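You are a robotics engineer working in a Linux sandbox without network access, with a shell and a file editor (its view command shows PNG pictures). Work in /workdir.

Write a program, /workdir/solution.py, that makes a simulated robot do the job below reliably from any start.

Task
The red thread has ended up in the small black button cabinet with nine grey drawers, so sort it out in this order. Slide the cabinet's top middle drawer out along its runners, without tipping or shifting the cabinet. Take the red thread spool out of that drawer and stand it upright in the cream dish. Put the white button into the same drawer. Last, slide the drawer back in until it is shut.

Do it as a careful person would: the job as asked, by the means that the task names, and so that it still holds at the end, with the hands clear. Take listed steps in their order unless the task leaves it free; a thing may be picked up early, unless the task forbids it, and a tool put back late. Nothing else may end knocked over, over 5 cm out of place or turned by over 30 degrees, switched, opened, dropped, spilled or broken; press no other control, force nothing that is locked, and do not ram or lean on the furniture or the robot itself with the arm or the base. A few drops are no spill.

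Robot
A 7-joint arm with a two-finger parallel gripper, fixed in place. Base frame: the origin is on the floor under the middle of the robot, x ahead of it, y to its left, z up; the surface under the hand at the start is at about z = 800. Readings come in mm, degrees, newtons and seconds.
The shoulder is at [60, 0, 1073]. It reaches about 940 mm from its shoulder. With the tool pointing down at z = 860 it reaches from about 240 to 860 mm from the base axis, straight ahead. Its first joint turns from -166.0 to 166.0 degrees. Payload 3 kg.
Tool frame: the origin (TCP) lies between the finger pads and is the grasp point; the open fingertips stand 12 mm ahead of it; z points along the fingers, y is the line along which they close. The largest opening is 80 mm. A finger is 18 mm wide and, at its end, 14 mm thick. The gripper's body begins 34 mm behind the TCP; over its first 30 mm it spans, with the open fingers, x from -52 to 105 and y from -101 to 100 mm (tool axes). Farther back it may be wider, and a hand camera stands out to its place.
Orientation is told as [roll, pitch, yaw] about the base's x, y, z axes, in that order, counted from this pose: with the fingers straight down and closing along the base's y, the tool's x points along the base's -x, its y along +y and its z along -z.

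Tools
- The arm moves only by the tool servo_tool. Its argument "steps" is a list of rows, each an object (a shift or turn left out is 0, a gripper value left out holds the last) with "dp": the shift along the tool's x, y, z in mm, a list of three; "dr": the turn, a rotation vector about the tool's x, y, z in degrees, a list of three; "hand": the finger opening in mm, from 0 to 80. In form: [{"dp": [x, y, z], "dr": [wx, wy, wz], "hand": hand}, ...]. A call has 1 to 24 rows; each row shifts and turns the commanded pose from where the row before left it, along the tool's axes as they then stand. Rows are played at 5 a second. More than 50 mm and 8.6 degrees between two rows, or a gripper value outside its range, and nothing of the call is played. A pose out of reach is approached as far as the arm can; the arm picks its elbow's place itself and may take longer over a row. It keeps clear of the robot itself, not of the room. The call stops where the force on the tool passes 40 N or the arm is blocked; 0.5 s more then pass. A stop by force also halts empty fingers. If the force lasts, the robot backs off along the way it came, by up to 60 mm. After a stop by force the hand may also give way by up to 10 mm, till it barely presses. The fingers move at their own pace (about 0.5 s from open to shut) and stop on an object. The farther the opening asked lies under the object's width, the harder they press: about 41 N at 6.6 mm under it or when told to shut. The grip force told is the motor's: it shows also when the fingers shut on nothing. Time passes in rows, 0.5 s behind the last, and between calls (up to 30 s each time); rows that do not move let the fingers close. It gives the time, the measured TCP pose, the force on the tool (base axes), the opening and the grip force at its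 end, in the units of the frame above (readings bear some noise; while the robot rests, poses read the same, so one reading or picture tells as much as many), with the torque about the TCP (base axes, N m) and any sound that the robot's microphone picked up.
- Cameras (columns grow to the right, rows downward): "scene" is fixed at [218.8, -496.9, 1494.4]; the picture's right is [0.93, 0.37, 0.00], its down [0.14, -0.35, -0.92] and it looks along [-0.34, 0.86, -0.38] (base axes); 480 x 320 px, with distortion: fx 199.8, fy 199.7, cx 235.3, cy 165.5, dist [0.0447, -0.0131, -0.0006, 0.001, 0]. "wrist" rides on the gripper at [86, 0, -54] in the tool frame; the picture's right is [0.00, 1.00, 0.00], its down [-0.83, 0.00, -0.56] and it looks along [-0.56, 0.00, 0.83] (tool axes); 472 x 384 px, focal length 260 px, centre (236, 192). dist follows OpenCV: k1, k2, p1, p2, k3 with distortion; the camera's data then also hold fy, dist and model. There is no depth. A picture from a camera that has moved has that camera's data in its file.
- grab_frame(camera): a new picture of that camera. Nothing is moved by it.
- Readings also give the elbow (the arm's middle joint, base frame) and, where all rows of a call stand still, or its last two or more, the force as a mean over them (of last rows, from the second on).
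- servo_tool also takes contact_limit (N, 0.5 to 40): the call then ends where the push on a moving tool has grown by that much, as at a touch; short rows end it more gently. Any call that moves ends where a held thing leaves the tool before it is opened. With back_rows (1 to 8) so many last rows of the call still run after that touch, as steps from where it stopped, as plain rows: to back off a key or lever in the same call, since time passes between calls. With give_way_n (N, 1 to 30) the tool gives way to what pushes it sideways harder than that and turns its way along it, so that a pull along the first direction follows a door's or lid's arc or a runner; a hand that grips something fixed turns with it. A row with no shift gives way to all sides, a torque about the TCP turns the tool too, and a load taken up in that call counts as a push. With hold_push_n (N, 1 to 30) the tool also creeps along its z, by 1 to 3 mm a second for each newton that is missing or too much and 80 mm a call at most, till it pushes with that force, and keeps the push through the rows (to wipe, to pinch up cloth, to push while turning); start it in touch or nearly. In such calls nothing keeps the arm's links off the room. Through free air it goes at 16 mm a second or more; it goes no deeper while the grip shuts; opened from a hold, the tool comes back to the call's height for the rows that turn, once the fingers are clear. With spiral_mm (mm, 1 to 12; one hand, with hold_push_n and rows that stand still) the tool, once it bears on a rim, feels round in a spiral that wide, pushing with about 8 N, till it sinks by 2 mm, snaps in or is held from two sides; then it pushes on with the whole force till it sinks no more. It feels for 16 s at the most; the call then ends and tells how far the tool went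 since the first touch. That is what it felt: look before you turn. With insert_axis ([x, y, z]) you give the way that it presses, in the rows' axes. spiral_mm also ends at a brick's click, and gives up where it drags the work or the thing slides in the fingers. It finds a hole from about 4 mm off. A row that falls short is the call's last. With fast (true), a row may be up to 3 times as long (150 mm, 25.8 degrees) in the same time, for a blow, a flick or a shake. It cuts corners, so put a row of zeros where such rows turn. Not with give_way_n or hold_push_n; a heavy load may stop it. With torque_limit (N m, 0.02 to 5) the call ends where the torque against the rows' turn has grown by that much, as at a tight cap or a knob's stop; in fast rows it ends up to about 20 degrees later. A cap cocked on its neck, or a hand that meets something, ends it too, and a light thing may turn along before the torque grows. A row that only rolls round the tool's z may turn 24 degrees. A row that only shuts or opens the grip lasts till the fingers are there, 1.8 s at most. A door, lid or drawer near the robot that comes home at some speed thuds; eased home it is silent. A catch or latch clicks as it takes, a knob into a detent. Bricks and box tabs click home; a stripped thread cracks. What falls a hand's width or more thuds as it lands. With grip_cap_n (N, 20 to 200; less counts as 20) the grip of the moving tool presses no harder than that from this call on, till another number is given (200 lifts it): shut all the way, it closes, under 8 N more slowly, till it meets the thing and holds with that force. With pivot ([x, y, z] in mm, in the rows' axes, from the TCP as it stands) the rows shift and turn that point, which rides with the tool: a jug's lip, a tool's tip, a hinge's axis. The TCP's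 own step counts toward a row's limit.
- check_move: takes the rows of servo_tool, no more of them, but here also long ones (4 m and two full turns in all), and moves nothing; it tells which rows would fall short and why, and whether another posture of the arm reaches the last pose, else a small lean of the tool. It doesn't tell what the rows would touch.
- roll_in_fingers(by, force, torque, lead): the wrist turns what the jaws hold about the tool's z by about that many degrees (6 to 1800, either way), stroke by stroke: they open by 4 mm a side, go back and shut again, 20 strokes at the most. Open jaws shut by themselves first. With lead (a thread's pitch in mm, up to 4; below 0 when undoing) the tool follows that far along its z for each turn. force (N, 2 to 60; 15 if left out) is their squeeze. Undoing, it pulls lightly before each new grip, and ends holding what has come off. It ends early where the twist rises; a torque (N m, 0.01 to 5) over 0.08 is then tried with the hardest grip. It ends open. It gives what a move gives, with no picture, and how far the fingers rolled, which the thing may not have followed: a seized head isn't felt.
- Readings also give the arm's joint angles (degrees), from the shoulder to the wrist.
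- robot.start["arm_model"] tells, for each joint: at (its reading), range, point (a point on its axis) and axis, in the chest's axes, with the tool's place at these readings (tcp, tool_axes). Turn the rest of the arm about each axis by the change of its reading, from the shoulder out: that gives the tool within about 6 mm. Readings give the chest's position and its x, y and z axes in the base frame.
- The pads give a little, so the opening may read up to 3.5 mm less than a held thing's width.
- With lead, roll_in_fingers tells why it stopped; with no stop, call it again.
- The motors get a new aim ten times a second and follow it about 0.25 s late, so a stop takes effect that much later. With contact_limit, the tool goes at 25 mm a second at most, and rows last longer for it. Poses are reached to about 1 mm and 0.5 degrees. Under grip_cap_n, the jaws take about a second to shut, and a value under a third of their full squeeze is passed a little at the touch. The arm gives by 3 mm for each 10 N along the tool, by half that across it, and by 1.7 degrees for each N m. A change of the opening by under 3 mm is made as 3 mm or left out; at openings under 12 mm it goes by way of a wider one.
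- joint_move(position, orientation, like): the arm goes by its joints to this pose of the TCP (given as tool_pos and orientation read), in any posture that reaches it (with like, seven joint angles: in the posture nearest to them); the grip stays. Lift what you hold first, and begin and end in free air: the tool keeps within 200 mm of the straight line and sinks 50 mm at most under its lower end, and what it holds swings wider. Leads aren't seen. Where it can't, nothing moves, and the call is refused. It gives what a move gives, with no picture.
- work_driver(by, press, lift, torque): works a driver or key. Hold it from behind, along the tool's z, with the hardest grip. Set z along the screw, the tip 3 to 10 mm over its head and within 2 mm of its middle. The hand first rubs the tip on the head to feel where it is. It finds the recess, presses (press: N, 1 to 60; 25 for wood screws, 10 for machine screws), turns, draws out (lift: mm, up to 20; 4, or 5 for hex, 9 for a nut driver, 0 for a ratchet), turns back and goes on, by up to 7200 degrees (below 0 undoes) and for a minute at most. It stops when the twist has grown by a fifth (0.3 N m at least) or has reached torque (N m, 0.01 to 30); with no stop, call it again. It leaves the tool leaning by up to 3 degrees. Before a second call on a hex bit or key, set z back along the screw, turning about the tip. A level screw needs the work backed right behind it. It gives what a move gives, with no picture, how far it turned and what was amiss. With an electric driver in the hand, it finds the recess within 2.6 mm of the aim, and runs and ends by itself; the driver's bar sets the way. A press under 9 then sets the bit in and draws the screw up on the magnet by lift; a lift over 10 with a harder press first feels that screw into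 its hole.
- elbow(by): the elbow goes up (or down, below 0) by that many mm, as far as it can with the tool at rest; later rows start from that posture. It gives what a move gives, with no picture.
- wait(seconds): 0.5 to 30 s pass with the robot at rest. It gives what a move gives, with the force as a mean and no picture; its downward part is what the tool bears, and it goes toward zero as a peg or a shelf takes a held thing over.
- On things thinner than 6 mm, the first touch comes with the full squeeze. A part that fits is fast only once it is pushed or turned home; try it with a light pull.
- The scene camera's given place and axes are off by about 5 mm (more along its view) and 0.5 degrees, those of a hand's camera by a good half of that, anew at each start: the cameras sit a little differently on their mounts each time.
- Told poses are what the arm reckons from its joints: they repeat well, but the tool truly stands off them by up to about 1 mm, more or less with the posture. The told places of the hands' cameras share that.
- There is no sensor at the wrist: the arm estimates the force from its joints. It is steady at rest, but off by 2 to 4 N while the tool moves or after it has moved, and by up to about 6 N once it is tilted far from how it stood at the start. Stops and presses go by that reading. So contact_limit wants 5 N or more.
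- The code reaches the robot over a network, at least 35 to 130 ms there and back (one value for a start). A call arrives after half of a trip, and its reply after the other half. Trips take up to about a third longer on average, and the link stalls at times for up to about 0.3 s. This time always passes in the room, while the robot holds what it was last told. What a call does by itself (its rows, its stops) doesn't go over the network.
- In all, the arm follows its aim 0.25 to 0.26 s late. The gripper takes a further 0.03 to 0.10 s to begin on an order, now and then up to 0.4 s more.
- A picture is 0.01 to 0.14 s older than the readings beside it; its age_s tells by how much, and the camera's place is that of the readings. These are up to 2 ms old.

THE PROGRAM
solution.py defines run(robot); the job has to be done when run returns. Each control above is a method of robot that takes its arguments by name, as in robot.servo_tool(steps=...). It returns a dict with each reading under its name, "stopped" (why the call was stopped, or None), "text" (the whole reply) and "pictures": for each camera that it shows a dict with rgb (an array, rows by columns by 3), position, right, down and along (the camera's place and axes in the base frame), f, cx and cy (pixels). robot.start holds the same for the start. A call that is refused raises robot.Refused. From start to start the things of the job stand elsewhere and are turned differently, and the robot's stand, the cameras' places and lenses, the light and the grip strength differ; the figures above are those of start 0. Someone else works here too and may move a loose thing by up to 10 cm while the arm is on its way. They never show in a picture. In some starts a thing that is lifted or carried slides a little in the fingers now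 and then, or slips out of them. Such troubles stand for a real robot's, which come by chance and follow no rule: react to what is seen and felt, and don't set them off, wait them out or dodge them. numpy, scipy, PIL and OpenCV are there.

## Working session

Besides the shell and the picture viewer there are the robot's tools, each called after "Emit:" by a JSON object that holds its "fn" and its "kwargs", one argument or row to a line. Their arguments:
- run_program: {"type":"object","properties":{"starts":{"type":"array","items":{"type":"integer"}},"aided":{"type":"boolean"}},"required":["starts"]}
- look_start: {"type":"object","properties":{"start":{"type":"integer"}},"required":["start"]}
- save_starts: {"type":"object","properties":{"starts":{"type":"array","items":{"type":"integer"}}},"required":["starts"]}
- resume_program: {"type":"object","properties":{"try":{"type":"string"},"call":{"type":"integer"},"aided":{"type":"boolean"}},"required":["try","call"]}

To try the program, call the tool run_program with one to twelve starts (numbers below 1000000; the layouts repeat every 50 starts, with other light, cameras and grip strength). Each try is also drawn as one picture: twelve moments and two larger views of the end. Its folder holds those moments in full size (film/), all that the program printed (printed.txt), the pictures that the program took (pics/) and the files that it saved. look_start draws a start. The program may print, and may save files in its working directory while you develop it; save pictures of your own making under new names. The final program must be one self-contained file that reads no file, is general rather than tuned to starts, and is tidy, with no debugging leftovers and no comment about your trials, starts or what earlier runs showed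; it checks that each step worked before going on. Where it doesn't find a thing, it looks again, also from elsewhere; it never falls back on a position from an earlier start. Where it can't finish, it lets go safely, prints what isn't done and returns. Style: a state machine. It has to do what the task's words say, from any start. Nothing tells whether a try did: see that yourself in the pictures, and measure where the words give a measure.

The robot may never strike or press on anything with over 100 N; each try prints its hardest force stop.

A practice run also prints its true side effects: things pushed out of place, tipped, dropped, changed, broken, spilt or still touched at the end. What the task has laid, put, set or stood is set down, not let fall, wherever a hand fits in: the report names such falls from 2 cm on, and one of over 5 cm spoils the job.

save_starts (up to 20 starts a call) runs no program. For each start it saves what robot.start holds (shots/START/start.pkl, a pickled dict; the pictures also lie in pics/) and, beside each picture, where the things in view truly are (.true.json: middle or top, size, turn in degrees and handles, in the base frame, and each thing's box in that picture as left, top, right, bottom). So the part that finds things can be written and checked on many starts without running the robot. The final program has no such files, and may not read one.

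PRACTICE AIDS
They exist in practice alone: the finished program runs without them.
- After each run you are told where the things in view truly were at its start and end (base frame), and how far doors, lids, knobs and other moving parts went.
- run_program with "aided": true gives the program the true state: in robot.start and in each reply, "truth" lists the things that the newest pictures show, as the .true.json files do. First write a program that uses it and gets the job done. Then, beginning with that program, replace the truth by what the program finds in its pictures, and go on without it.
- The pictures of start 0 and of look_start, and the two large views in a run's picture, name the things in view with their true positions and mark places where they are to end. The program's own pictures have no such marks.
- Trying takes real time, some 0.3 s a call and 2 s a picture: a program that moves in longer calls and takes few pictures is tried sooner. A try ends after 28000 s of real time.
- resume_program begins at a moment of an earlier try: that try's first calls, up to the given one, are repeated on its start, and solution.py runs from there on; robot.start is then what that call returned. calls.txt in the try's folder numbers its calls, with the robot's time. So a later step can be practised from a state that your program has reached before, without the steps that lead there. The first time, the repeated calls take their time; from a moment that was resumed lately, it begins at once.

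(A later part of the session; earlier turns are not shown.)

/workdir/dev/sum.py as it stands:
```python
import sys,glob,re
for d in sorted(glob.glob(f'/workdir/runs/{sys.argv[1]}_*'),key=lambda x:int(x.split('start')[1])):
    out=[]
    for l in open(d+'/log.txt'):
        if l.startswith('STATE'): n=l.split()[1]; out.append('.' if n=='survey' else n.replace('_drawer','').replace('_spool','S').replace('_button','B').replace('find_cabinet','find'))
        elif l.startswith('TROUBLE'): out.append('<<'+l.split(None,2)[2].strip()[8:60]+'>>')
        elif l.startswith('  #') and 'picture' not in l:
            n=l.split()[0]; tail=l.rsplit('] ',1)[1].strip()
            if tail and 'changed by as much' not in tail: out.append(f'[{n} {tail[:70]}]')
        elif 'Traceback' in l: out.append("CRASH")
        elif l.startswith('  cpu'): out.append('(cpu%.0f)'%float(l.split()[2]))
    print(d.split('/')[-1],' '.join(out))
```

Emit:
{"fn": "run_program", "kwargs": {
  "starts": [21,24,26,28,29,30,31,32],
  "aided": true
}}

```text
start 21: the program ran to its end; ended at 132 s after 96 calls; force stops 0; side effects: none; picture: runs/020_start21/film.png
truly, at the start (base frame, mm): top centre drawer of the button cabinet middle [330.0, 718.0, 987.0], slid to 0.0 (shut 0.0, open 115.0); button dish top [401.0, 442.0, 806.0], turned -66.0 degrees
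truly, at the end (base frame, mm): top centre drawer of the button cabinet middle [330.0, 720.0, 987.0], slid to 0.0 (shut 0.0, open 115.0); thread spool middle [400.0, 444.0, 828.0], turned -107.0 degrees; button dish top [401.0, 442.0, 806.0], turned -66.0 degrees; top right drawer of the button cabinet middle [429.0, 720.0, 987.0], slid to 0.0 (shut 0.0, open 115.0); top left drawer of the button cabinet middle [231.0, 720.0, 987.0], slid to 0.0 (shut 0.0, open 115.0); button dish middle [401.0, 442.0, 813.0], turned -66.0 degrees; middle centre drawer of the button cabinet middle [330.0, 720.0, 908.0], slid to 0.0 (shut 0.0, open 115.0); button cabinet middle [330.0, 727.0, 920.0], turned -90.0 degrees; middle right drawer of the button cabinet middle [429.0, 720.0, 908.0], slid to 0.0 (shut 0.0, open 115.0); middle left drawer of the button cabinet middle [231.0, 720.0, 908.0], slid to 0.0 (shut 0.0, open 115.0); bottom centre drawer of the button cabinet middle [330.0, 720.0, 830.0], slid to 0.0 (shut 0.0, open 115.0); button middle [550.0, 420.0, 802.0], turned -90.0 degrees; bottom right drawer of the button cabinet middle [429.0, 720.0, 830.0], slid to 0.0 (shut 0.0, open 115.0); bottom left drawer of the button cabinet middle [231.0, 720.0, 830.0], slid to 0.0 (shut 0.0, open 115.0)
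truly, parts that move: top centre drawer of the button cabinet slides from 0 (shut) to 115 (open) mm: 0 at the start, 0 to 107.5 on the way, 0 at the end; top right drawer of the button cabinet slides from 0 (shut) to 115 (open) mm: 0 at the start, 0 to 0 on the way, 0 at the end; top left drawer of the button cabinet slides from 0 (shut) to 115 (open) mm: 0 at the start, 0 to 0 on the way, 0 at the end; middle centre drawer of the button cabinet slides from 0 (shut) to 115 (open) mm: 0 at the start, 0 to 0 on the way, 0 at the end; middle right drawer of the button cabinet slides from 0 (shut) to 115 (open) mm: 0 at the start, 0 to 0 on the way, 0 at the end; middle left drawer of the button cabinet slides from 0 (shut) to 115 (open) mm: 0 at the start, 0 to 0 on the way, 0 at the end; bottom centre drawer of the button cabinet slides from 0 (shut) to 115 (open) mm: 0 at the start, 0 to 0 on the way, 0 at the end; bottom right drawer of the button cabinet slides from 0 (shut) to 115 (open) mm: 0 at the start, 0 to 0 on the way, 0 at the end
Done: the spool stands in the dish, the white button is in the drawer, and the drawer is shut.

start 24: the program ran to its end; ended at 152 s after 108 calls; force stops 0; side effects: none; picture: runs/020_start24/film.png
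truly, at the start (base frame, mm): top centre drawer of the button cabinet middle [230.0, 718.0, 987.0], slid to 0.0 (shut 0.0, open 115.0); button dish top [322.0, 547.0, 806.0], turned 47.0 degrees; top right drawer of the button cabinet middle [329.0, 718.0, 987.0], slid to 0.0 (shut 0.0, open 115.0); top left drawer of the button cabinet middle [131.0, 718.0, 987.0], slid to 0.0 (shut 0.0, open 115.0)
truly, at the end (base frame, mm): top centre drawer of the button cabinet middle [228.0, 718.0, 987.0], slid to 0.0 (shut 0.0, open 115.0); thread spool middle [312.0, 546.0, 828.0], turned -97.0 degrees; button dish top [322.0, 547.0, 806.0], turned 46.0 degrees; top right drawer of the button cabinet middle [327.0, 718.0, 987.0], slid to 0.0 (shut 0.0, open 115.0); top left drawer of the button cabinet middle [130.0, 719.0, 987.0], slid to 0.0 (shut 0.0, open 115.0); button middle [229.0, 750.0, 968.0], turned -91.0 degrees; middle centre drawer of the button cabinet middle [228.0, 718.0, 908.0], slid to 0.0 (shut 0.0, open 115.0); button cabinet middle [228.0, 725.0, 920.0], turned -90.0 degrees; button dish middle [322.0, 547.0, 813.0], turned 46.0 degrees; middle right drawer of the button cabinet middle [327.0, 718.0, 908.0], slid to 0.0 (shut 0.0, open 115.0); middle left drawer of the button cabinet middle [130.0, 719.0, 908.0], slid to 0.0 (shut 0.0, open 115.0); bottom centre drawer of the button cabinet middle [228.0, 718.0, 830.0], slid to 0.0 (shut 0.0, open 115.0); button middle [450.0, 420.0, 802.0], turned -90.0 degrees; bottom right drawer of the button cabinet middle [327.0, 718.0, 830.0], slid to 0.0 (shut 0.0, open 115.0); bottom left drawer of the button cabinet middle [130.0, 719.0, 830.0], slid to 0.0 (shut 0.0, open 115.0)
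truly, parts that move: top centre drawer of the button cabinet slides from 0 (shut) to 115 (open) mm: 0 at the start, 0 to 108.5 on the way, 0 at the end; top right drawer of the button cabinet slides from 0 (shut) to 115 (open) mm: 0 at the start, 0 to 0 on the way, 0 at the end; top left drawer of the button cabinet slides from 0 (shut) to 115 (open) mm: 0 at the start, 0 to 0 on the way, 0 at the end; middle centre drawer of the button cabinet slides from 0 (shut) to 115 (open) mm: 0 at the start, 0 to 0 on the way, 0 at the end; middle left drawer of the button cabinet slides from 0 (shut) to 115 (open) mm: 0 at the start, 0 to 0 on the way, 0 at the end; middle right drawer of the button cabinet slides from 0 (shut) to 115 (open) mm: 0 at the start, 0 to 0 on the way, 0 at the end; bottom centre drawer of the button cabinet slides from 0 (shut) to 115 (open) mm: 0 at the start, 0 to 0 on the way, 0 at the end; bottom left drawer of the button cabinet slides from 0 (shut) to 115 (open) mm: 0 at the start, 0 to 0 on the way, 0 at the end
Done: the spool stands in the dish, the white button is in the drawer, and the drawer is shut.

start 26: the program ran to its end; ended at 130 s after 92 calls; force stops 0; side effects: none; picture: runs/020_start26/film.png
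truly, at the start (base frame, mm): top centre drawer of the button cabinet middle [330.0, 768.0, 987.0], slid to 0.0 (shut 0.0, open 115.0); thread spool middle [330.0, 745.0, 988.0], turned -90.0 degrees; button dish top [431.0, 564.0, 806.0], turned 99.0 degrees; button middle [397.0, 450.0, 802.0], turned 93.0 degrees; top left drawer of the button cabinet middle [231.0, 768.0, 987.0], slid to 0.0 (shut 0.0, open 115.0); top right drawer of the button cabinet middle [429.0, 768.0, 987.0], slid to 0.0 (shut 0.0, open 115.0)
truly, at the end (base frame, mm): top centre drawer of the button cabinet middle [331.0, 772.0, 987.0], slid to 0.0 (shut 0.0, open 115.0); thread spool middle [432.0, 566.0, 828.0], turned -125.0 degrees; button dish top [431.0, 564.0, 806.0], turned 99.0 degrees; top right drawer of the button cabinet middle [430.0, 772.0, 987.0], slid to 0.0 (shut 0.0, open 115.0); top left drawer of the button cabinet middle [233.0, 772.0, 987.0], slid to 0.0 (shut 0.0, open 115.0); button middle [331.0, 802.0, 968.0], turned -90.0 degrees; middle centre drawer of the button cabinet middle [331.0, 772.0, 908.0], slid to 0.0 (shut 0.0, open 115.0); button dish middle [431.0, 564.0, 813.0], turned 99.0 degrees; button cabinet middle [331.0, 779.0, 920.0], turned -90.0 degrees; middle right drawer of the button cabinet middle [430.0, 772.0, 908.0], slid to 0.0 (shut 0.0, open 115.0); middle left drawer of the button cabinet middle [233.0, 772.0, 908.0], slid to 0.0 (shut 0.0, open 115.0); button middle [550.0, 470.0, 802.0], turned -90.0 degrees; bottom centre drawer of the button cabinet middle [331.0, 772.0, 830.0], slid to 0.0 (shut 0.0, open 115.0); bottom right drawer of the button cabinet middle [430.0, 772.0, 830.0], slid to 0.0 (shut 0.0, open 115.0);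 bottom left drawer of the button cabinet middle [233.0, 772.0, 830.0], slid to 0.0 (shut 0.0, open 115.0)
truly, parts that move: top centre drawer of the button cabinet slides from 0 (shut) to 115 (open) mm: 0 at the start, 0 to 108.5 on the way, 0 at the end; top left drawer of the button cabinet slides from 0 (shut) to 115 (open) mm: 0 at the start, 0 to 0 on the way, 0 at the end; top right drawer of the button cabinet slides from 0 (shut) to 115 (open) mm: 0 at the start, 0 to 0 on the way, 0 at the end; middle centre drawer of the button cabinet slides from 0 (shut) to 115 (open) mm: 0 at the start, 0 to 0 on the way, 0 at the end; middle right drawer of the button cabinet slides from 0 (shut) to 115 (open) mm: 0 at the start, 0 to 0 on the way, 0 at the end; middle left drawer of the button cabinet slides from 0 (shut) to 115 (open) mm: 0 at the start, 0 to 0 on the way, 0 at the end; bottom centre drawer of the button cabinet slides from 0 (shut) to 115 (open) mm: 0 at the start, 0 to 0 on the way, 0 at the end; bottom right drawer of the button cabinet slides from 0 (shut) to 115 (open) mm: 0 at the start, 0 to 0 on the way, 0 at the end
Done: the spool stands in the dish, the white button is in the drawer, and the drawer is shut.

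start 28: the program ran to its end; ended at 155 s after 111 calls; force stops 0; side effects: none; picture: runs/020_start28/film.png
truly, at the start (base frame, mm): top centre drawer of the button cabinet middle [230.0, 768.0, 987.0], slid to 0.0 (shut 0.0, open 115.0); button dish top [203.0, 526.0, 806.0], turned 140.0 degrees; button middle [234.0, 642.0, 802.0], turned 91.0 degrees
truly, at the end (base frame, mm): top centre drawer of the button cabinet middle [228.0, 769.0, 987.0], slid to 0.0 (shut 0.0, open 115.0); thread spool middle [201.0, 525.0, 828.0], turned -93.0 degrees; button dish top [203.0, 526.0, 806.0], turned 140.0 degrees; top right drawer of the button cabinet middle [326.0, 768.0, 987.0], slid to 0.0 (shut 0.0, open 115.0); top left drawer of the button cabinet middle [129.0, 771.0, 987.0], slid to 0.0 (shut 0.0, open 115.0); button middle [228.0, 801.0, 968.0], turned -91.0 degrees; button dish middle [203.0, 526.0, 813.0], turned 140.0 degrees; middle centre drawer of the button cabinet middle [228.0, 769.0, 908.0], slid to 0.0 (shut 0.0, open 115.0); button cabinet middle [228.0, 776.0, 920.0], turned -91.0 degrees; middle right drawer of the button cabinet middle [326.0, 768.0, 908.0], slid to 0.0 (shut 0.0, open 115.0); middle left drawer of the button cabinet middle [129.0, 771.0, 908.0], slid to 0.0 (shut 0.0, open 115.0); bottom centre drawer of the button cabinet middle [228.0, 769.0, 830.0], slid to 0.0 (shut 0.0, open 115.0); button middle [450.0, 470.0, 802.0], turned -90.0 degrees; bottom right drawer of the button cabinet middle [326.0, 768.0, 830.0], slid to 0.0 (shut 0.0, open 115.0); bottom left drawer of the button cabinet middle [129.0, 771.0, 830.0], slid to 0.0 (shut 0.0, open 115.0)
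truly, parts that move: top centre drawer of the button cabinet slides from 0 (shut) to 115 (open) mm: 0 at the start, 0 to 108.8 on the way, 0 at the end; top left drawer of the button cabinet slides from 0 (shut) to 115 (open) mm: 0 at the start, 0 to 0 on the way, 0 at the end; top right drawer of the button cabinet slides from 0 (shut) to 115 (open) mm: 0 at the start, 0 to 0 on the way, 0 at the end; middle centre drawer of the button cabinet slides from 0 (shut) to 115 (open) mm: 0 at the start, 0 to 0 on the way, 0 at the end; middle left drawer of the button cabinet slides from 0 (shut) to 115 (open) mm: 0 at the start, 0 to 0 on the way, 0 at the end; middle right drawer of the button cabinet slides from 0 (shut) to 115 (open) mm: 0 at the start, 0 to 0 on the way, 0 at the end; bottom centre drawer of the button cabinet slides from 0 (shut) to 115 (open) mm: 0 at the start, 0 to 0 on the way, 0 at the end; bottom left drawer of the button cabinet slides from 0 (shut) to 115 (open) mm: 0 at the start, 0 to 0 on the way, 0 at the end
Done: the spool stands in the dish, the white button is in the drawer, and the drawer is shut.

start 29: the program ran to its end; ended at 148 s after 107 calls; force stops 0; side effects: none; picture: runs/020_start29/film.png
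truly, at the start (base frame, mm): top centre drawer of the button cabinet middle [280.0, 718.0, 987.0], slid to 0.0 (shut 0.0, open 115.0); button dish top [278.0, 534.0, 806.0], turned -66.0 degrees; button middle [379.0, 456.0, 802.0], turned 115.0 degrees
truly, at the end (base frame, mm): top centre drawer of the button cabinet middle [280.0, 719.0, 987.0], slid to 0.0 (shut 0.0, open 115.0); thread spool middle [280.0, 522.0, 828.0], turned -108.0 degrees; button dish top [278.0, 534.0, 806.0], turned -66.0 degrees; top right drawer of the button cabinet middle [379.0, 718.0, 987.0], slid to 0.0 (shut 0.0, open 115.0); top left drawer of the button cabinet middle [181.0, 719.0, 987.0], slid to 0.0 (shut 0.0, open 115.0); button dish middle [278.0, 534.0, 813.0], turned -66.0 degrees; middle centre drawer of the button cabinet middle [280.0, 719.0, 908.0], slid to 0.0 (shut 0.0, open 115.0); button cabinet middle [280.0, 725.0, 920.0], turned -90.0 degrees; middle right drawer of the button cabinet middle [379.0, 718.0, 908.0], slid to 0.0 (shut 0.0, open 115.0); middle left drawer of the button cabinet middle [181.0, 719.0, 908.0], slid to 0.0 (shut 0.0, open 115.0); bottom centre drawer of the button cabinet middle [280.0, 719.0, 830.0], slid to 0.0 (shut 0.0, open 115.0); button middle [500.0, 420.0, 802.0], turned -90.0 degrees; bottom right drawer of the button cabinet middle [379.0, 718.0, 830.0], slid to 0.0 (shut 0.0, open 115.0); bottom left drawer of the button cabinet middle [181.0, 719.0, 830.0], slid to 0.0 (shut 0.0, open 115.0)
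truly, parts that move: top centre drawer of the button cabinet slides from 0 (shut) to 115 (open) mm: 0 at the start, 0 to 107.6 on the way, 0 at the end; top right drawer of the button cabinet slides from 0 (shut) to 115 (open) mm: 0 at the start, 0 to 0 on the way, 0 at the end; top left drawer of the button cabinet slides from 0 (shut) to 115 (open) mm: 0 at the start, 0 to 0 on the way, 0 at the end; middle centre drawer of the button cabinet slides from 0 (shut) to 115 (open) mm: 0 at the start, 0 to 0 on the way, 0 at the end; middle right drawer of the button cabinet slides from 0 (shut) to 115 (open) mm: 0 at the start, 0 to 0 on the way, 0 at the end; middle left drawer of the button cabinet slides from 0 (shut) to 115 (open) mm: 0 at the start, 0 to 0 on the way, 0 at the end; bottom centre drawer of the button cabinet slides from 0 (shut) to 115 (open) mm: 0 at the start, 0 to 0 on the way, 0 at the end; bottom right drawer of the button cabinet slides from 0 (shut) to 115 (open) mm: 0 at the start, 0 to 0 on the way, 0 at the end
Done: the spool stands in the dish, the white button is in the drawer, and the drawer is shut.

start 30: the program ran to its end; ended at 131 s after 97 calls; force stops 0; side effects: none; picture: runs/020_start30/film.png
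truly, at the start (base frame, mm): top centre drawer of the button cabinet middle [230.0, 718.0, 987.0], slid to 0.0 (shut 0.0, open 115.0); button dish top [237.0, 434.0, 806.0], turned 19.0 degrees; top right drawer of the button cabinet middle [329.0, 718.0, 987.0], slid to 0.0 (shut 0.0, open 115.0)
truly, at the end (base frame, mm): top centre drawer of the button cabinet middle [231.0, 718.0, 987.0], slid to 0.0 (shut 0.0, open 115.0); thread spool middle [239.0, 432.0, 828.0], turned -110.0 degrees; button dish top [237.0, 434.0, 806.0], turned 19.0 degrees; top left drawer of the button cabinet middle [132.0, 719.0, 987.0], slid to 0.0 (shut 0.0, open 115.0); top right drawer of the button cabinet middle [329.0, 718.0, 987.0], slid to 0.0 (shut 0.0, open 115.0); button dish middle [237.0, 434.0, 813.0], turned 19.0 degrees; button middle [231.0, 750.0, 968.0], turned -91.0 degrees; middle centre drawer of the button cabinet middle [231.0, 718.0, 908.0], slid to 0.0 (shut 0.0, open 115.0); button cabinet middle [231.0, 725.0, 920.0], turned -90.0 degrees; middle left drawer of the button cabinet middle [132.0, 719.0, 908.0], slid to 0.0 (shut 0.0, open 115.0); middle right drawer of the button cabinet middle [329.0, 718.0, 908.0], slid to 0.0 (shut 0.0, open 115.0); bottom centre drawer of the button cabinet middle [231.0, 718.0, 830.0], slid to 0.0 (shut 0.0, open 115.0); button middle [450.0, 420.0, 802.0], turned -90.0 degrees; bottom left drawer of the button cabinet middle [132.0, 719.0, 830.0], slid to 0.0 (shut 0.0, open 115.0); bottom right drawer of the button cabinet middle [329.0, 718.0, 830.0], slid to 0.0 (shut 0.0, open 115.0)
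truly, parts that move: top centre drawer of the button cabinet slides from 0 (shut) to 115 (open) mm: 0 at the start, 0 to 109.6 on the way, 0 at the end; top right drawer of the button cabinet slides from 0 (shut) to 115 (open) mm: 0 at the start, 0 to 0 on the way, 0 at the end; top left drawer of the button cabinet slides from 0 (shut) to 115 (open) mm: 0 at the start, 0 to 0 on the way, 0 at the end; middle centre drawer of the button cabinet slides from 0 (shut) to 115 (open) mm: 0 at the start, 0 to 0 on the way, 0 at the end; middle right drawer of the button cabinet slides from 0 (shut) to 115 (open) mm: 0 at the start, 0 to 0 on the way, 0 at the end; middle left drawer of the button cabinet slides from 0 (shut) to 115 (open) mm: 0 at the start, 0 to 0 on the way, 0 at the end; bottom centre drawer of the button cabinet slides from 0 (shut) to 115 (open) mm: 0 at the start, 0 to 0 on the way, 0 at the end; bottom right drawer of the button cabinet slides from 0 (shut) to 115 (open) mm: 0 at the start, 0 to 0 on the way, 0 at the end
Done: the spool stands in the dish, the white button is in the drawer, and the drawer is shut.

start 31: the program ran to its end; ended at 128 s after 95 calls; force stops 0; side effects: none; picture: runs/020_start31/film.png
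truly, at the start (base frame, mm): top centre drawer of the button cabinet middle [230.0, 718.0, 987.0], slid to 0.0 (shut 0.0, open 115.0); button dish top [213.0, 427.0, 806.0], turned -96.0 degrees; button middle [274.0, 564.0, 802.0], turned 76.0 degrees
truly, at the end (base frame, mm): top centre drawer of the button cabinet middle [231.0, 717.0, 987.0], slid to 0.0 (shut 0.0, open 115.0); thread spool middle [213.0, 427.0, 828.0], turned -107.0 degrees; button dish top [213.0, 427.0, 806.0], turned -96.0 degrees; top right drawer of the button cabinet middle [330.0, 718.0, 987.0], slid to 0.0 (shut 0.0, open 115.0); top left drawer of the button cabinet middle [133.0, 716.0, 987.0], slid to 0.0 (shut 0.0, open 115.0); button dish middle [213.0, 427.0, 813.0], turned -96.0 degrees; button middle [231.0, 749.0, 968.0], turned -89.0 degrees; middle centre drawer of the button cabinet middle [231.0, 717.0, 908.0], slid to 0.0 (shut 0.0, open 115.0); button cabinet middle [231.0, 724.0, 920.0], turned -89.0 degrees; middle right drawer of the button cabinet middle [330.0, 718.0, 908.0], slid to 0.0 (shut 0.0, open 115.0); middle left drawer of the button cabinet middle [133.0, 716.0, 908.0], slid to 0.0 (shut 0.0, open 115.0); button middle [450.0, 420.0, 802.0], turned -90.0 degrees; bottom centre drawer of the button cabinet middle [231.0, 717.0, 830.0], slid to 0.0 (shut 0.0, open 115.0); bottom right drawer of the button cabinet middle [330.0, 718.0, 830.0], slid to 0.0 (shut 0.0, open 115.0); bottom left drawer of the button cabinet middle [133.0, 716.0, 830.0], slid to 0.0 (shut 0.0, open 115.0)
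truly, parts that move: top centre drawer of the button cabinet slides from 0 (shut) to 115 (open) mm: 0 at the start, 0 to 108.8 on the way, 0 at the end; top right drawer of the button cabinet slides from 0 (shut) to 115 (open) mm: 0 at the start, 0 to 0 on the way, 0 at the end; top left drawer of the button cabinet slides from 0 (shut) to 115 (open) mm: 0 at the start, 0 to 0 on the way, 0 at the end; middle centre drawer of the button cabinet slides from 0 (shut) to 115 (open) mm: 0 at the start, 0 to 0 on the way, 0 at the end; middle right drawer of the button cabinet slides from 0 (shut) to 115 (open) mm: 0 at the start, 0 to 0 on the way, 0 at the end; middle left drawer of the button cabinet slides from 0 (shut) to 115 (open) mm: 0 at the start, 0 to 0 on the way, 0 at the end; bottom centre drawer of the button cabinet slides from 0 (shut) to 115 (open) mm: 0 at the start, 0 to 0 on the way, 0 at the end; bottom right drawer of the button cabinet slides from 0 (shut) to 115 (open) mm: 0 at the start, 0 to 0 on the way, 0 at the end
Done: the spool stands in the dish, the white button is in the drawer, and the drawer is shut.

start 32: the program ran to its end; ended at 138 s after 94 calls; force stops 0; side effects: none; picture: runs/020_start32/film.png
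truly, at the start (base frame, mm): top centre drawer of the button cabinet middle [330.0, 668.0, 987.0], slid to 0.0 (shut 0.0, open 115.0); button dish top [360.0, 453.0, 806.0], turned -101.0 degrees; button middle [282.0, 470.0, 802.0], turned -144.0 degrees; top left drawer of the button cabinet middle [231.0, 668.0, 987.0], slid to 0.0 (shut 0.0, open 115.0)
truly, at the end (base frame, mm): top centre drawer of the button cabinet middle [331.0, 669.0, 987.0], slid to 0.1 (shut 0.0, open 115.0); thread spool middle [360.0, 452.0, 828.0], turned -145.0 degrees; button dish top [360.0, 453.0, 806.0], turned -101.0 degrees; top left drawer of the button cabinet middle [232.0, 669.0, 987.0], slid to 0.0 (shut 0.0, open 115.0); top right drawer of the button cabinet middle [430.0, 670.0, 987.0], slid to 0.0 (shut 0.0, open 115.0); button dish middle [360.0, 453.0, 813.0], turned -101.0 degrees; middle centre drawer of the button cabinet middle [331.0, 669.0, 908.0], slid to 0.0 (shut 0.0, open 115.0); button cabinet middle [331.0, 676.0, 920.0], turned -90.0 degrees; middle left drawer of the button cabinet middle [232.0, 669.0, 908.0], slid to 0.0 (shut 0.0, open 115.0); middle right drawer of the button cabinet middle [430.0, 670.0, 908.0], slid to 0.0 (shut 0.0, open 115.0); bottom centre drawer of the button cabinet middle [331.0, 669.0, 830.0], slid to 0.0 (shut 0.0, open 115.0); button middle [550.0, 370.0, 802.0], turned -90.0 degrees; bottom left drawer of the button cabinet middle [232.0, 669.0, 830.0], slid to 0.0 (shut 0.0, open 115.0); bottom right drawer of the button cabinet middle [430.0, 670.0, 830.0], slid to 0.0 (shut 0.0, open 115.0)
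truly, parts that move: top centre drawer of the button cabinet slides from 0 (shut) to 115 (open) mm: 0 at the start, 0 to 109.9 on the way, 0.1 at the end; top left drawer of the button cabinet slides from 0 (shut) to 115 (open) mm: 0 at the start, 0 to 0 on the way, 0 at the end; top right drawer of the button cabinet slides from 0 (shut) to 115 (open) mm: 0 at the start, 0 to 0 on the way, 0 at the end; middle centre drawer of the button cabinet slides from 0 (shut) to 115 (open) mm: 0 at the start, 0 to 0 on the way, 0 at the end; middle right drawer of the button cabinet slides from 0 (shut) to 115 (open) mm: 0 at the start, 0 to 0 on the way, 0 at the end; middle left drawer of the button cabinet slides from 0 (shut) to 115 (open) mm: 0 at the start, 0 to 0 on the way, 0 at the end; bottom centre drawer of the button cabinet slides from 0 (shut) to 115 (open) mm: 0 at the start, 0 to 0 on the way, 0 at the end; bottom right drawer of the button cabinet slides from 0 (shut) to 115 (open) mm: 0 at the start, 0 to 0 on the way, 0 at the end
Done: the spool stands in the dish, the white button is in the drawer, and the drawer is shut.
```

```bash
cd /workdir && python3 dev/sum.py 020
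```

```text
020_start21 find . pickB parkB . pull spread . takeS standS . pickB putB . shut [#92 heard: thud] .
020_start24 find . pull spread . takeS standS parkS pickS standS . pickB <<'the button was not gripped')>> . pickB putB . shut .
020_start26 find . pull spread . takeS standS parkS pickS standS . pickB putB . shut .
020_start28 find . pickB parkB . pull spread . takeS standS parkS pickS standS . pickB putB . shut .
020_start29 find . pull spread . takeS standS parkS pickS standS . pickB <<'the button was not gripped')>> . pickB putB . shut .
020_start30 find . pickB parkB . pull spread . takeS standS . pickB putB . shut [#93 heard: thud] .
020_start31 find . pickB parkB . pull spread . takeS standS . pickB putB . shut .
020_start32 find . pull spread . takeS standS parkS pickS (cpu6) standS . pickB putB . shut .
```

```bash
cd /workdir; ls; ls runs | tail -20; wc -l dev/src/*; cat dev/b.sh
```

```text
__pycache__
dev
pics
runs
shots
solution.py
start0
014_start15
014_start16
014_start17
014_start18
014_start19
014_start20
015_start14
015_start15
016_start15
017_start15
018_start15
019_start15
020_start21
020_start24
020_start26
020_start28
020_start29
020_start30
020_start31
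020_start32
   93 dev/src/a_base.py
  188 dev/src/b_vision.py
  166 dev/src/c_things.py
  115 dev/src/d_arm.py
  165 dev/src/e_plan.py
  523 dev/src/f_job.py
   65 dev/src/hooks.py
 1315 total
#!/bin/bash
cd /workdir/dev/src; cat [a-g]_*.py $1 > /workdir/solution.py; python3 -m py_compile /workdir/solution.py
```

```bash
cd /workdir; cat dev/src/f_job.py
```

```text
# ---------------------------------------------------------------- the job

# Where the hand looks from: its place in the cabinet's axes, its heading from straight on, its tilt.
OVERVIEW, DRAWER_VIEW = ((0, -185, 350), 0, -8), ((0, -45, 310), 0, 0)
VIEWPOINTS = (OVERVIEW, DRAWER_VIEW, ((-110, -190, 300), -25, -5), ((130, -190, 300), 20, -5), ((0, -20, 370), 0, 10))
SHUT, AJAR, OPEN = 1.5, 44.0, 110.0
DEEPEST = 199.7  # the lowest that the tool gets in the drawer, with the hand's body just over its walls
PAD_MIDDLE = vec(0, 0, 3.5)


class Trouble(Exception):
    """A step has not worked."""


def require(condition, trouble):
    if not condition:
        raise Trouble(trouble)


def stands(spool):
    return spool is not None and spool.axis[2] > 0.9


def standing_hold(spool):
    """The hold at which a spool, given in tool axes, stands upright."""
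    return Hold(np.degrees(np.arctan2(-spool.axis[0], -spool.axis[2])), spool.centre)


def button_holds(sideways):
    """A leaning hand takes the button with the pads' lowest corners."""
    tilts = (0, 15, 20, 24, 28, 31, -15, -30)
    return [Hold(tilt, vec(6.5 * np.sign(tilt), y, 10.3)) for tilt in tilts for y in sideways]


class Job:
    """A state machine: each state is a method that does one step and returns the next state."""

    def __init__(self, robot):
        self.arm, self.setbacks = Arm(robot), (Trouble, robot.Refused)
        self.scene = None
        self.held_spool = None     # the spool in tool axes, while it is held
        self.held_button = None    # the hold on the button, while it is held
        self.spool_astray = False  # whether the spool may be outside the drawer
        self.button_inside = False
        self.visits, self.troubles = Counter(), Counter()

    def run(self):
        state, trouble = self.find_cabinet, "the steps did not lead on"
        while state is not None:
            self.visits[state] += 1
            if self.visits[state] > (50 if state in (self.survey, self.choose_step) else 8) or self.troubles[trouble] > 3:
                state = self.give_up
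                print(f"Stopping, as {trouble}.")
            try:
                state = state()
            except self.setbacks as why:
                state, trouble = self.survey if self.scene else self.find_cabinet, str(why)
                self.troubles[trouble] += 1

    # ---- what is known

    @property
    def cabinet(self):
        return self.scene.cabinet

    def drawer_is_out(self):
        return self.scene.drawer > AJAR + 10

    def spool_in_drawer(self):
        if self.scene.spool is None:
            return False
        x, _, z = self.cabinet.local(self.scene.spool.centre)
        return abs(x) < FRONT_HALF_WIDTH and DRAWER_FLOOR < z < DRAWER_RIM

    def spool_in_dish(self):
        spool, dish = self.scene.spool, self.scene.dish
        return stands(spool) and dish is not None and np.linalg.norm(spool.centre - UPRIGHT - dish) < DISH_FLAT - 6

    def load(self):
        if self.held_spool is not None:
            return spool_outline(self.held_spool)
        return NOTHING if self.held_button is None else self.held_button.point + skin((-11, -11, -5), (11, 11, 5))

    def holds_something(self):
        """Feels whether the load is still between the fingers, and forgets it if not."""
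        if not 10 < self.arm.opening < 32:
            self.held_spool = self.held_button = None
        return self.held_spool is not None or self.held_button is not None

    # ---- looking

    def look(self):
        """A new view, and whether it shows the cabinet, whose place is then brought up to date."""
        view = self.arm.look()
        if self.holds_something():
            view = view.without(view.tcp + self.load() @ view.tool.T)
        cabinet, share = fit_cabinet(view, self.cabinet, self.scene.drawer, (8, 8, 4, 3), (6, 4, 2))
        if share > 0.65:
            self.scene.cabinet = cabinet
        return view, share > 0.65

    def on_surface(self, view):
        return view.without(*map(self.cabinet.corners, self.scene.furniture()))

    def see_dish(self, view, around, reach):
        rise = vec(0, 0, DISH_HEIGHT - 2 - DISH_FLOOR)
        around = vec(*around[:2], self.cabinet.foot[2] + DISH_FLOOR)
        rim = find_disc(self.on_surface(view), around + rise, reach, DISH_RADIUS, 5, 0.15)
        return None if rim is None else rim - rise

    def see_button(self, view, around, reach):
        scene = self.scene
        others = [] if scene.spool is None else [spool_outline(scene.spool)]
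        others += [] if scene.dish is None else [scene.dish + DISH_OUTLINE]
        around = vec(*around[:2], self.cabinet.foot[2] + BUTTON_HEIGHT / 2)
        button = find_disc(self.on_surface(view).without(*others), around, reach, BUTTON_RADIUS, 3.5, 0.3)
        return button if button is not None and scene.is_over_top(button) else None

    def see_button_inside(self, view):
        middle = self.cabinet.world((0, -self.scene.drawer / 2, DRAWER_FLOOR + BUTTON_HEIGHT / 2))
        return find_disc(view, middle, 58, BUTTON_RADIUS, 1.5, 0.1) is not None

    def see_spool(self, view):
        """Looks for the spool in the drawer, in the dish, on the surface and on the cabinet, in turn."""
        scene, world, spools = self.scene, self.cabinet.world, []
        if self.drawer_is_out():
            spools = find_spools(view, Floor(world((0, -scene.drawer / 2, DRAWER_FLOOR)), 55))
        if self.spool_astray:
            low = self.on_surface(view)
            if scene.dish is not None:
                spools = spools or find_spools(low, Floor(scene.dish, DISH_RADIUS - 10))
            spools = spools or [spool for spool in find_spools(low, Floor(world((0, -140, 0)), 340))
                                if scene.is_over_top(spool.centre)]
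            spools = spools or find_spools(view, Floor(world((0, CABINET_DEPTH / 2, CABINET_HEIGHT)), CABINET_HALF))
        return spools[0] if spools else None

    def see_spool_in_drawer(self):
        """The standing spool's place in the cabinet's axes, from where the hand is."""
        self.scene.spool = self.see_spool(self.look()[0])
        require(self.spool_in_drawer() and stands(self.scene.spool), "the spool does not stand in the drawer")
        return self.cabinet.local(self.scene.spool.centre)

    # ---- planning

    def planner(self, opening, load=None, **changes):
        return Planner(self.arm, replace(self.scene, **changes), opening, self.load() if load is None else load)

    def viewpoint(self, point, heading, tilt):
        return Pose(self.cabinet.world(point), aim(self.cabinet.facing + heading, tilt))

    def free_spots(self, near):
        """Bare spots of the surface, away from its edge and from all things, the nearest first."""
        spots = self.scene.spots[self.scene.spots[:, 3] > 38, :3]
        if self.scene.dish is not None:
            spots = spots[np.linalg.norm(spots - self.scene.dish, axis=1) > DISH_RADIUS + 35]
        return spots[np.argsort(np.linalg.norm(spots - near, axis=1))]

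    def dish_landing(self, held, needs):
        middle, facing = self.scene.dish + UPRIGHT, self.cabinet.facing
        places = [middle] + [middle + turn("z", facing + angle) @ (10, 0, 0) for angle in (180, 135, 225, 90, 270)]
        planner = self.planner(40, spool_outline(held), spool=None)
        return planner.landing(planner.poses([standing_hold(held)], places), needs)

    def button_landing(self, needs=NEEDS, **changes):
        """The opening, the pose and the way for taking the button, if need be off the fingers' middle; or None."""
        for opening, sideways in ((34, (0,)), (60, (-13, 13)), (80, (-24, 24))):
            planner = self.planner(opening, NOTHING, button=None, **changes)
            landing = planner.landing(planner.poses(button_holds(sideways), [self.scene.button]), needs)
            if landing:
                return opening, *landing
        return None

    def button_stays_in_reach(self):
        """Whether the hand will get at the button with the drawer out and the spool in the dish."""
        return bool(self.button_landing(NEEDS[:1], drawer=OPEN + 2, spool=Spool(self.scene.dish + UPRIGHT, EZ)))

    # ---- moving

    def follow(self, way, opening=None):
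        for pose in way:
            require(self.arm.go(*pose, opening=opening), "the arm was stopped on its way")

    def travel(self, goal, opening):
        """Goes to a pose in the open, if need be by way of a new posture. An empty hand takes this opening."""
        opening = None if self.holds_something() else opening
        planner = self.planner(max(opening or 0, self.arm.opening))
        way = planner.best_way(goal)
        if way is None:
            x, y, z = self.cabinet.local(self.arm.pose.point)
            above = Pose(self.cabinet.world((x, y, max(z, FREE_HEIGHT))), self.arm.pose.tool)
            for pose in next(planner.clear_ways(above, NEEDS[-1]), []):
                self.arm.go(*pose, step=20)
            require(self.cabinet.local(self.arm.pose.point)[2] > DRAWER_FLOOR, "the hand found no way up")
            self.arm.swing(self.viewpoint(*OVERVIEW))
            way = planner.best_way(goal)
        require(way, "the hand found no way")
        self.follow(way, opening)

    def touch_down(self, pose):
        """Goes in from the stand-off and creeps down till it touches. Gives how far over the pose that was."""
        self.follow([backed(pose._replace(point=pose.point + 8 * EZ), 25)])
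        for height, step in ((8, 10), (4, 2), (-11, 0.7)):
            if not self.arm.feel(pose.point + height * EZ, step):
                return self.arm.actual.point[2] - pose.point[2]
        raise Trouble("no surface was felt")

    def back_out(self):
        self.arm.shift(6 * EZ)
        self.arm.go(*backed(self.arm.pose, STAND_OFF - 5), step=20)

    def let_go(self, opening):
        self.arm.grip(opening)
        self.held_spool = self.held_button = None
        self.arm.go(*backed(self.arm.pose, STAND_OFF), step=20)

    def grip_handle(self):
        def pose():
            point = (0, -self.scene.drawer - 16, ROWS[2] + HANDLE_RISE)
            return Pose(self.cabinet.world(point), aim(self.cabinet.facing, 35))

        self.travel(backed(pose(), STAND_OFF), 68)
        self.look()
        self.follow([backed(pose(), 28)])
        require(self.arm.feel(pose().point), "the way to the handle is blocked")
        if not 50 < self.arm.grip(0) < 60:
            self.let_go(68)
            raise Trouble("the fingers missed the handle")

    def push_drawer(self, to):
        """Eases the drawer in by its handle, bearing down on it so that the light cabinet stays put."""
        self.grip_handle()
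        inward, way = self.cabinet.axes[:, 1], self.scene.drawer - to
        self.arm.shift(-2 * EZ)
        if self.arm.shift(max(way - 7, 0) * inward - 3.5 * EZ, step=4.5):
            self.arm.shift(min(way, 7) * inward, step=0.7)
        self.scene.drawer = max(to, 0)
        self.let_go(68)

    def grip_spool(self, pose, way, axis):
        """Goes along the way, sees that the spool is still there and lifts it; the axis is to point up later."""
        spool = self.scene.spool
        self.follow(way, 44)
        view = self.arm.look()
        require(SpoolPatch(view, redness(view), spool.centre).agreement(spool) > 0.5, "the spool has moved")
        self.follow([backed(pose, 35)])
        require(self.arm.feel(pose.point), "the way to the spool is blocked")
        if not 12 < self.arm.grip(0) < 30:
            self.let_go(44)
            raise Trouble("the spool was not gripped")
        self.held_spool, self.scene.spool = Spool((spool.centre - pose.point) @ pose.tool, axis @ pose.tool), None
        self.back_out()
        require(self.holds_something(), "the spool slipped out")

    def release_spool(self):
        point, tool = self.arm.actual
        self.scene.spool = Spool(point + tool @ self.held_spool.centre, tool @ self.held_spool.axis)
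        self.let_go(40)

    # ---- states

    def find_cabinet(self):
        outward = np.clip(bearing(self.arm.actual.point), -60, 60)
        for azimuth, heading in ((outward, 25), (outward, 70), (outward, -25), (60, 30), (0, 0), (-60, -30)):
            point = turn("z", azimuth) @ vec(430, 0, SURFACE_GUESS + 490)
            self.arm.swing(Pose(point, aim(azimuth + heading, 0)))
            found = search_cabinet(self.arm.look())
            if found:
                self.scene = Scene(*found)
                return self.survey
        raise Trouble("the cabinet was not found")

    def survey(self):
        """Finds all things anew, from further viewpoints while one is missing."""
        scene, drawer = self.scene, None
        for viewpoint in VIEWPOINTS:
            self.travel(self.viewpoint(*viewpoint), 80)
            if viewpoint is OVERVIEW and abs(self.arm.joints[2]) > 45:
                self.arm.swing(self.arm.pose)
            view, sees_cabinet = self.look()
            if viewpoint is OVERVIEW:
                if not sees_cabinet:
                    return self.find_cabinet
                scene.dish = scene.button = scene.spool = None
                scene.outline, scene.spots, baskets = map_surface(view, self.cabinet)
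                scene.baskets = baskets or scene.baskets
            measured = measure_drawer(view, self.cabinet) if drawer is None or viewpoint is DRAWER_VIEW else None
            if measured is not None:
                drawer = scene.drawer = measured
            missing = ["drawer"] * (drawer is None) + self.fill_in(view, viewpoint is DRAWER_VIEW)
            if not missing:
                return self.choose_step
        self.spool_astray |= "spool" in missing
        raise Trouble(f"the {missing[0]} was not found")

    def fill_in(self, view, over_drawer):
        """Looks in a view for the loose things whose places are wanted. Gives the names of those still missing."""
        scene, middle = self.scene, self.cabinet.world((0, -140, 0))
        wants_spool = self.held_spool is None and (self.spool_astray or self.drawer_is_out())
        if scene.dish is None:
            scene.dish = self.see_dish(view, middle, 260)
        if scene.spool is None and wants_spool:
            scene.spool = self.see_spool(view)
        if scene.button is None and self.held_button is None:
            scene.button = self.see_button(view, middle, 290)
            if over_drawer and self.drawer_is_out():
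                self.button_inside = self.see_button_inside(view)
        wants_button = self.held_button is None and not self.button_inside
        things = (("dish", scene.dish, True), ("spool", scene.spool, wants_spool), ("button", scene.button, wants_button))
        return [name for name, place, wanted in things if wanted and place is None]

    def choose_step(self):
        scene, is_open = self.scene, self.scene.drawer > OPEN - 12
        if self.held_spool is not None:
            return self.stand_spool
        if self.held_button is not None:
            return self.put_button if self.spool_in_dish() and is_open else self.park_button
        if scene.spool is not None and not self.spool_in_drawer() and not self.spool_in_dish():
            return self.pick_spool if stands(scene.spool) else self.pick_lying_spool
        if self.spool_in_dish() and self.button_inside:
            return self.shut_drawer if scene.drawer > SHUT else self.finish
        if not is_open:
            if not self.button_inside and self.visits[self.park_button] < 3 and not self.button_stays_in_reach():
                return self.pick_button
            return self.pull_drawer if scene.drawer < AJAR - 8 else self.spread_drawer
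        if self.spool_in_dish():
            return self.pick_button
        return self.take_spool if abs(self.cabinet.local(scene.spool.centre)[0]) < 6 else self.centre_spool

    def pull_drawer(self):
        """Draws the drawer ajar by its handle, bearing down on it so that the light cabinet stays put."""
        self.grip_handle()
        self.arm.shift(-4 * EZ)
        self.arm.shift((self.scene.drawer - AJAR) * self.cabinet.axes[:, 1], step=9)
        before, self.scene.drawer = self.cabinet.foot, AJAR
        self.let_go(68)
        require(self.look()[1] and np.linalg.norm(self.cabinet.foot - before) < 5, "the cabinet came along")
        return self.spread_drawer

    def spread_drawer(self):
        """Opens the fingers between the cabinet's face and the drawer's front, which can't tip or drag the cabinet."""
        world, tool = self.cabinet.world, aim(self.cabinet.facing - 90, 0)
        middle = max((DRAWER_WALL - self.scene.drawer) / 2, -21)
        self.travel(Pose(world((0, middle, 275)), tool), 0)
        require(self.arm.feel(world((0, middle, 236))), "the fingers did not get into the drawer")
        openings = np.linspace(0, OPEN - 34, 21)
        self.arm.play([Pose(world((0, -16.5 - opening / 2, 236)), tool) for opening in openings], openings)
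        self.scene.drawer = self.arm.opening + 34
        self.let_go(max(self.arm.opening - 8, 0))
        return self.survey

    def centre_spool(self):
        """Slides the spool to the drawer's middle under the fingertips, as no finger fits between it and a wall."""
        self.travel(self.viewpoint(*DRAWER_VIEW), 80)
        spool, drawer = self.see_spool_in_drawer(), self.scene.drawer
        way = (vec(0, -drawer / 2, 0) - spool) * (1, 1, 0)
        x, y, _ = np.clip(spool - 4 * unit(way), (-19.5, 15.5 - drawer, 0), (19.5, -13, 0))
        pose = Pose(self.cabinet.world((x, y, DRAWER_FLOOR + SPOOL_HEIGHT + 12)), aim(self.cabinet.facing, 0))
        self.travel(backed(pose, STAND_OFF), 0)
        on_top = abs(self.touch_down(pose)) < 4
        if on_top:
            self.arm.shift(-2 * EZ, step=0.7)
            self.arm.shift(self.cabinet.axes @ way, step=2)
            self.scene.spool = Spool(self.cabinet.world(spool + way), EZ)
        self.back_out()
        require(on_top, "the fingertips missed the spool")
        return self.take_spool

    def take_spool(self):
        """Takes the spool out of the drawer from straight above, by its waist."""
        y = np.clip(self.cabinet.local(self.scene.spool.centre)[1], 50 - self.scene.drawer, -40)
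        self.travel(self.viewpoint((0, y, 265), 0, 0), 36)
        x, y, _ = self.see_spool_in_drawer()
        if abs(x) > 3 or y > -36:
            return self.centre_spool
        world, tool, x = self.cabinet.world, aim(self.cabinet.facing, 0), np.clip(x, -1, 1)
        self.follow([Pose(world((x, y, 240)), tool)])
        if self.arm.feel(world((x, y, 219))):
            self.arm.grip(31)
            self.arm.feel(world((x, y, DEEPEST)), step=4)
        if self.cabinet.local(self.arm.actual.point)[2] < DEEPEST + 10 and 12 < self.arm.grip(0) < 30:
            self.held_spool = Spool((self.scene.spool.centre - self.arm.actual.point) @ tool * (1, 0, 1), -EZ)
            self.scene.spool, self.spool_astray = None, True
        self.arm.go(world((x, y, 290)), step=15)
        require(self.holds_something(), "the spool did not come out of the drawer")
        return self.stand_spool

    def stand_spool(self):
        """Stands the held spool in the dish; where this grip doesn't allow that, it is put down for a new one."""
        tilt = abs(standing_hold(self.held_spool).tilt)
        landing = tilt < 70 and self.dish_landing(self.held_spool, NEEDS if 8 < tilt < 40 else NEEDS[:2])
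        if not landing:
            return self.park_spool
        pose, way = landing
        self.follow(way)
        dish = self.see_dish(self.look()[0], self.scene.dish, 130)
        require(self.held_spool is not None, "the spool slipped out")
        require(dish is not None and np.linalg.norm(dish - self.scene.dish) < 7, "the dish has moved")
        missed = "the spool did not meet the floor of the dish"
        if not -4 < self.touch_down(pose) < 6 and self.troubles[missed] < 2:
            self.back_out()
            raise Trouble(missed)
        require(self.holds_something(), "the spool slipped out")
        self.release_spool()
        return self.survey

    def park_spool(self):
        """Stands the held spool on a bare spot, or lays it there if the hand can't lean so far."""
        planner, hold = self.planner(40), standing_hold(self.held_spool)
        spots = self.free_spots(self.cabinet.world((0, -205, 0)))
        landing = abs(hold.tilt) < 70 and planner.landing(planner.poses([hold], spots + UPRIGHT))
        if not landing and abs(hold.tilt) > 40:
            level = hold._replace(tilt=hold.tilt - 90 * np.sign(hold.tilt))
            landing = planner.landing(planner.poses([level], spots + SPOOL_RADIUS * EZ))
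        require(landing, "there is no place to put the spool down")
        self.follow(landing[1])
        self.touch_down(landing[0])
        require(self.holds_something(), "the spool slipped out")
        self.release_spool()
        if abs(hold.tilt) > 8:
            return self.survey
        self.scene.spool = self.see_spool(self.arm.look())
        require(stands(self.scene.spool), "the spool does not stand where it was put")
        return self.pick_spool

    def pick_spool(self):
        """Takes the standing spool with the hand leaning as much as the way into the dish needs."""
        planner = self.planner(44, spool=None)
        for need, tilt in itertools.product(NEEDS, (0, 15, 25, 35)):
            up = EZ @ aim(0, tilt)
            held = Spool(PAD_MIDDLE - 1.5 * up, up)
            if self.dish_landing(held, [need]):
                landing = planner.landing(planner.poses([standing_hold(held)], [self.scene.spool.centre]))
                if landing:
                    self.grip_spool(*landing, EZ)
                    return self.stand_spool
        return self.make_room

    def pick_lying_spool(self):
        """Takes a fallen spool leaning over one flange, so that a quarter turn stands it up; else by its waist."""
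        (centre, axis), planner = self.scene.spool, self.planner(44, spool=None)
        for tilts, reach in (((30, -45), (SPOOL_HEIGHT - FLANGE) / 2), ((0, 15, -15), 0.1)):
            poses = []
            for tilt, end in itertools.product(tilts, (axis, -axis)):
                tool = aim(bearing(-end if tilt > 0 else end), tilt)
                poses.append(Pose(centre + reach * end + 3 * EZ - tool @ PAD_MIDDLE, tool))
            landing = planner.landing(poses)
            if landing:
                self.grip_spool(*landing, axis * np.sign((landing[0].point - centre) @ axis))
                return self.stand_spool
        return self.make_room

    def make_room(self):
        """Eases the drawer part way back where it bars the way to a thing below it."""
        require(self.drawer_is_out(), "the hand does not fit in where it is needed")
        self.push_drawer(AJAR)
        return self.survey

    def pick_button(self):
        landing = self.button_landing()
        if landing is None:
            return self.make_room
        button, (opening, pose, way) = self.scene.button, landing
        self.follow(way, opening)
        seen = self.see_button(self.look()[0], button, 20)
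        require(seen is not None and np.linalg.norm(seen - button) < 7, "the button has moved")
        self.touch_down(pose._replace(point=pose.point + seen - button))
        self.arm.shift(0.5 * EZ)
        if not 17 < self.arm.grip(0) < 24:
            self.let_go(opening)
            raise Trouble("the button was not gripped")
        tilt = np.degrees(np.arctan2(-pose.tool[2, 0], -pose.tool[2, 2]))
        self.held_button, self.scene.button = Hold(tilt, (button - pose.point) @ pose.tool * (1, 0, 1)), None
        self.back_out()
        require(self.holds_something(), "the button slipped out")
        return self.choose_step

    def park_button(self):
        """Puts the button on a bare spot that the open drawer will leave in reach."""
        planner, later = self.planner(34), self.planner(34, NOTHING, drawer=OPEN + 2)
        spots = [spot + BUTTON_HEIGHT / 2 * EZ for spot in self.free_spots(self.arm.pose.point)
                 if later.room(Pose(spot + 12 * EZ, aim(self.cabinet.facing, 0)), landing=True) > NEEDS[0] + 2]
        landing = planner.landing(planner.poses([self.held_button], spots))
        require(landing, "there is no place to put the button down")
        self.follow(landing[1])
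        self.touch_down(landing[0])
        self.let_go(34)
        return self.survey

    def put_button(self):
        """Lets the button go as deep in the drawer as the hand reaches."""
        world, y = self.cabinet.world, 46 - self.scene.drawer
        self.travel(self.viewpoint((0, y, 275), 0, 0), None)
        self.follow([self.viewpoint((0, y, 225), 0, 0)])
        if self.arm.feel(world((0, y, DEEPEST + 4))):
            self.arm.feel(world((0, y, DEEPEST - 4)), step=2)
        self.let_go(27)
        return self.survey

    def shut_drawer(self):
        self.push_drawer(-1.5)
        return self.survey

    def finish(self):
        print("Done: the spool stands in the dish, the white button is in the drawer, and the drawer is shut.")

    def give_up(self):
        """Puts down what is held, withdraws the hand and tells what is left to do."""
        if self.scene is None:
            print("Not done: the whole job.")
            return
        with suppress(*self.setbacks):
            if self.holds_something():
                self.park_button() if self.held_button else self.park_spool()
        with suppress(*self.setbacks):
            self.travel(self.viewpoint(*OVERVIEW), 80)
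        steps = (("standing the spool in the dish", self.spool_in_dish()),
                 ("putting the white button into the drawer", self.button_inside),
                 ("shutting the drawer", self.scene.drawer <= SHUT))
        print("Not done, or not seen to be done: " + ", ".join(step for step, done in steps if not done) + ".")


def run(robot):
    Job(robot).run()
```

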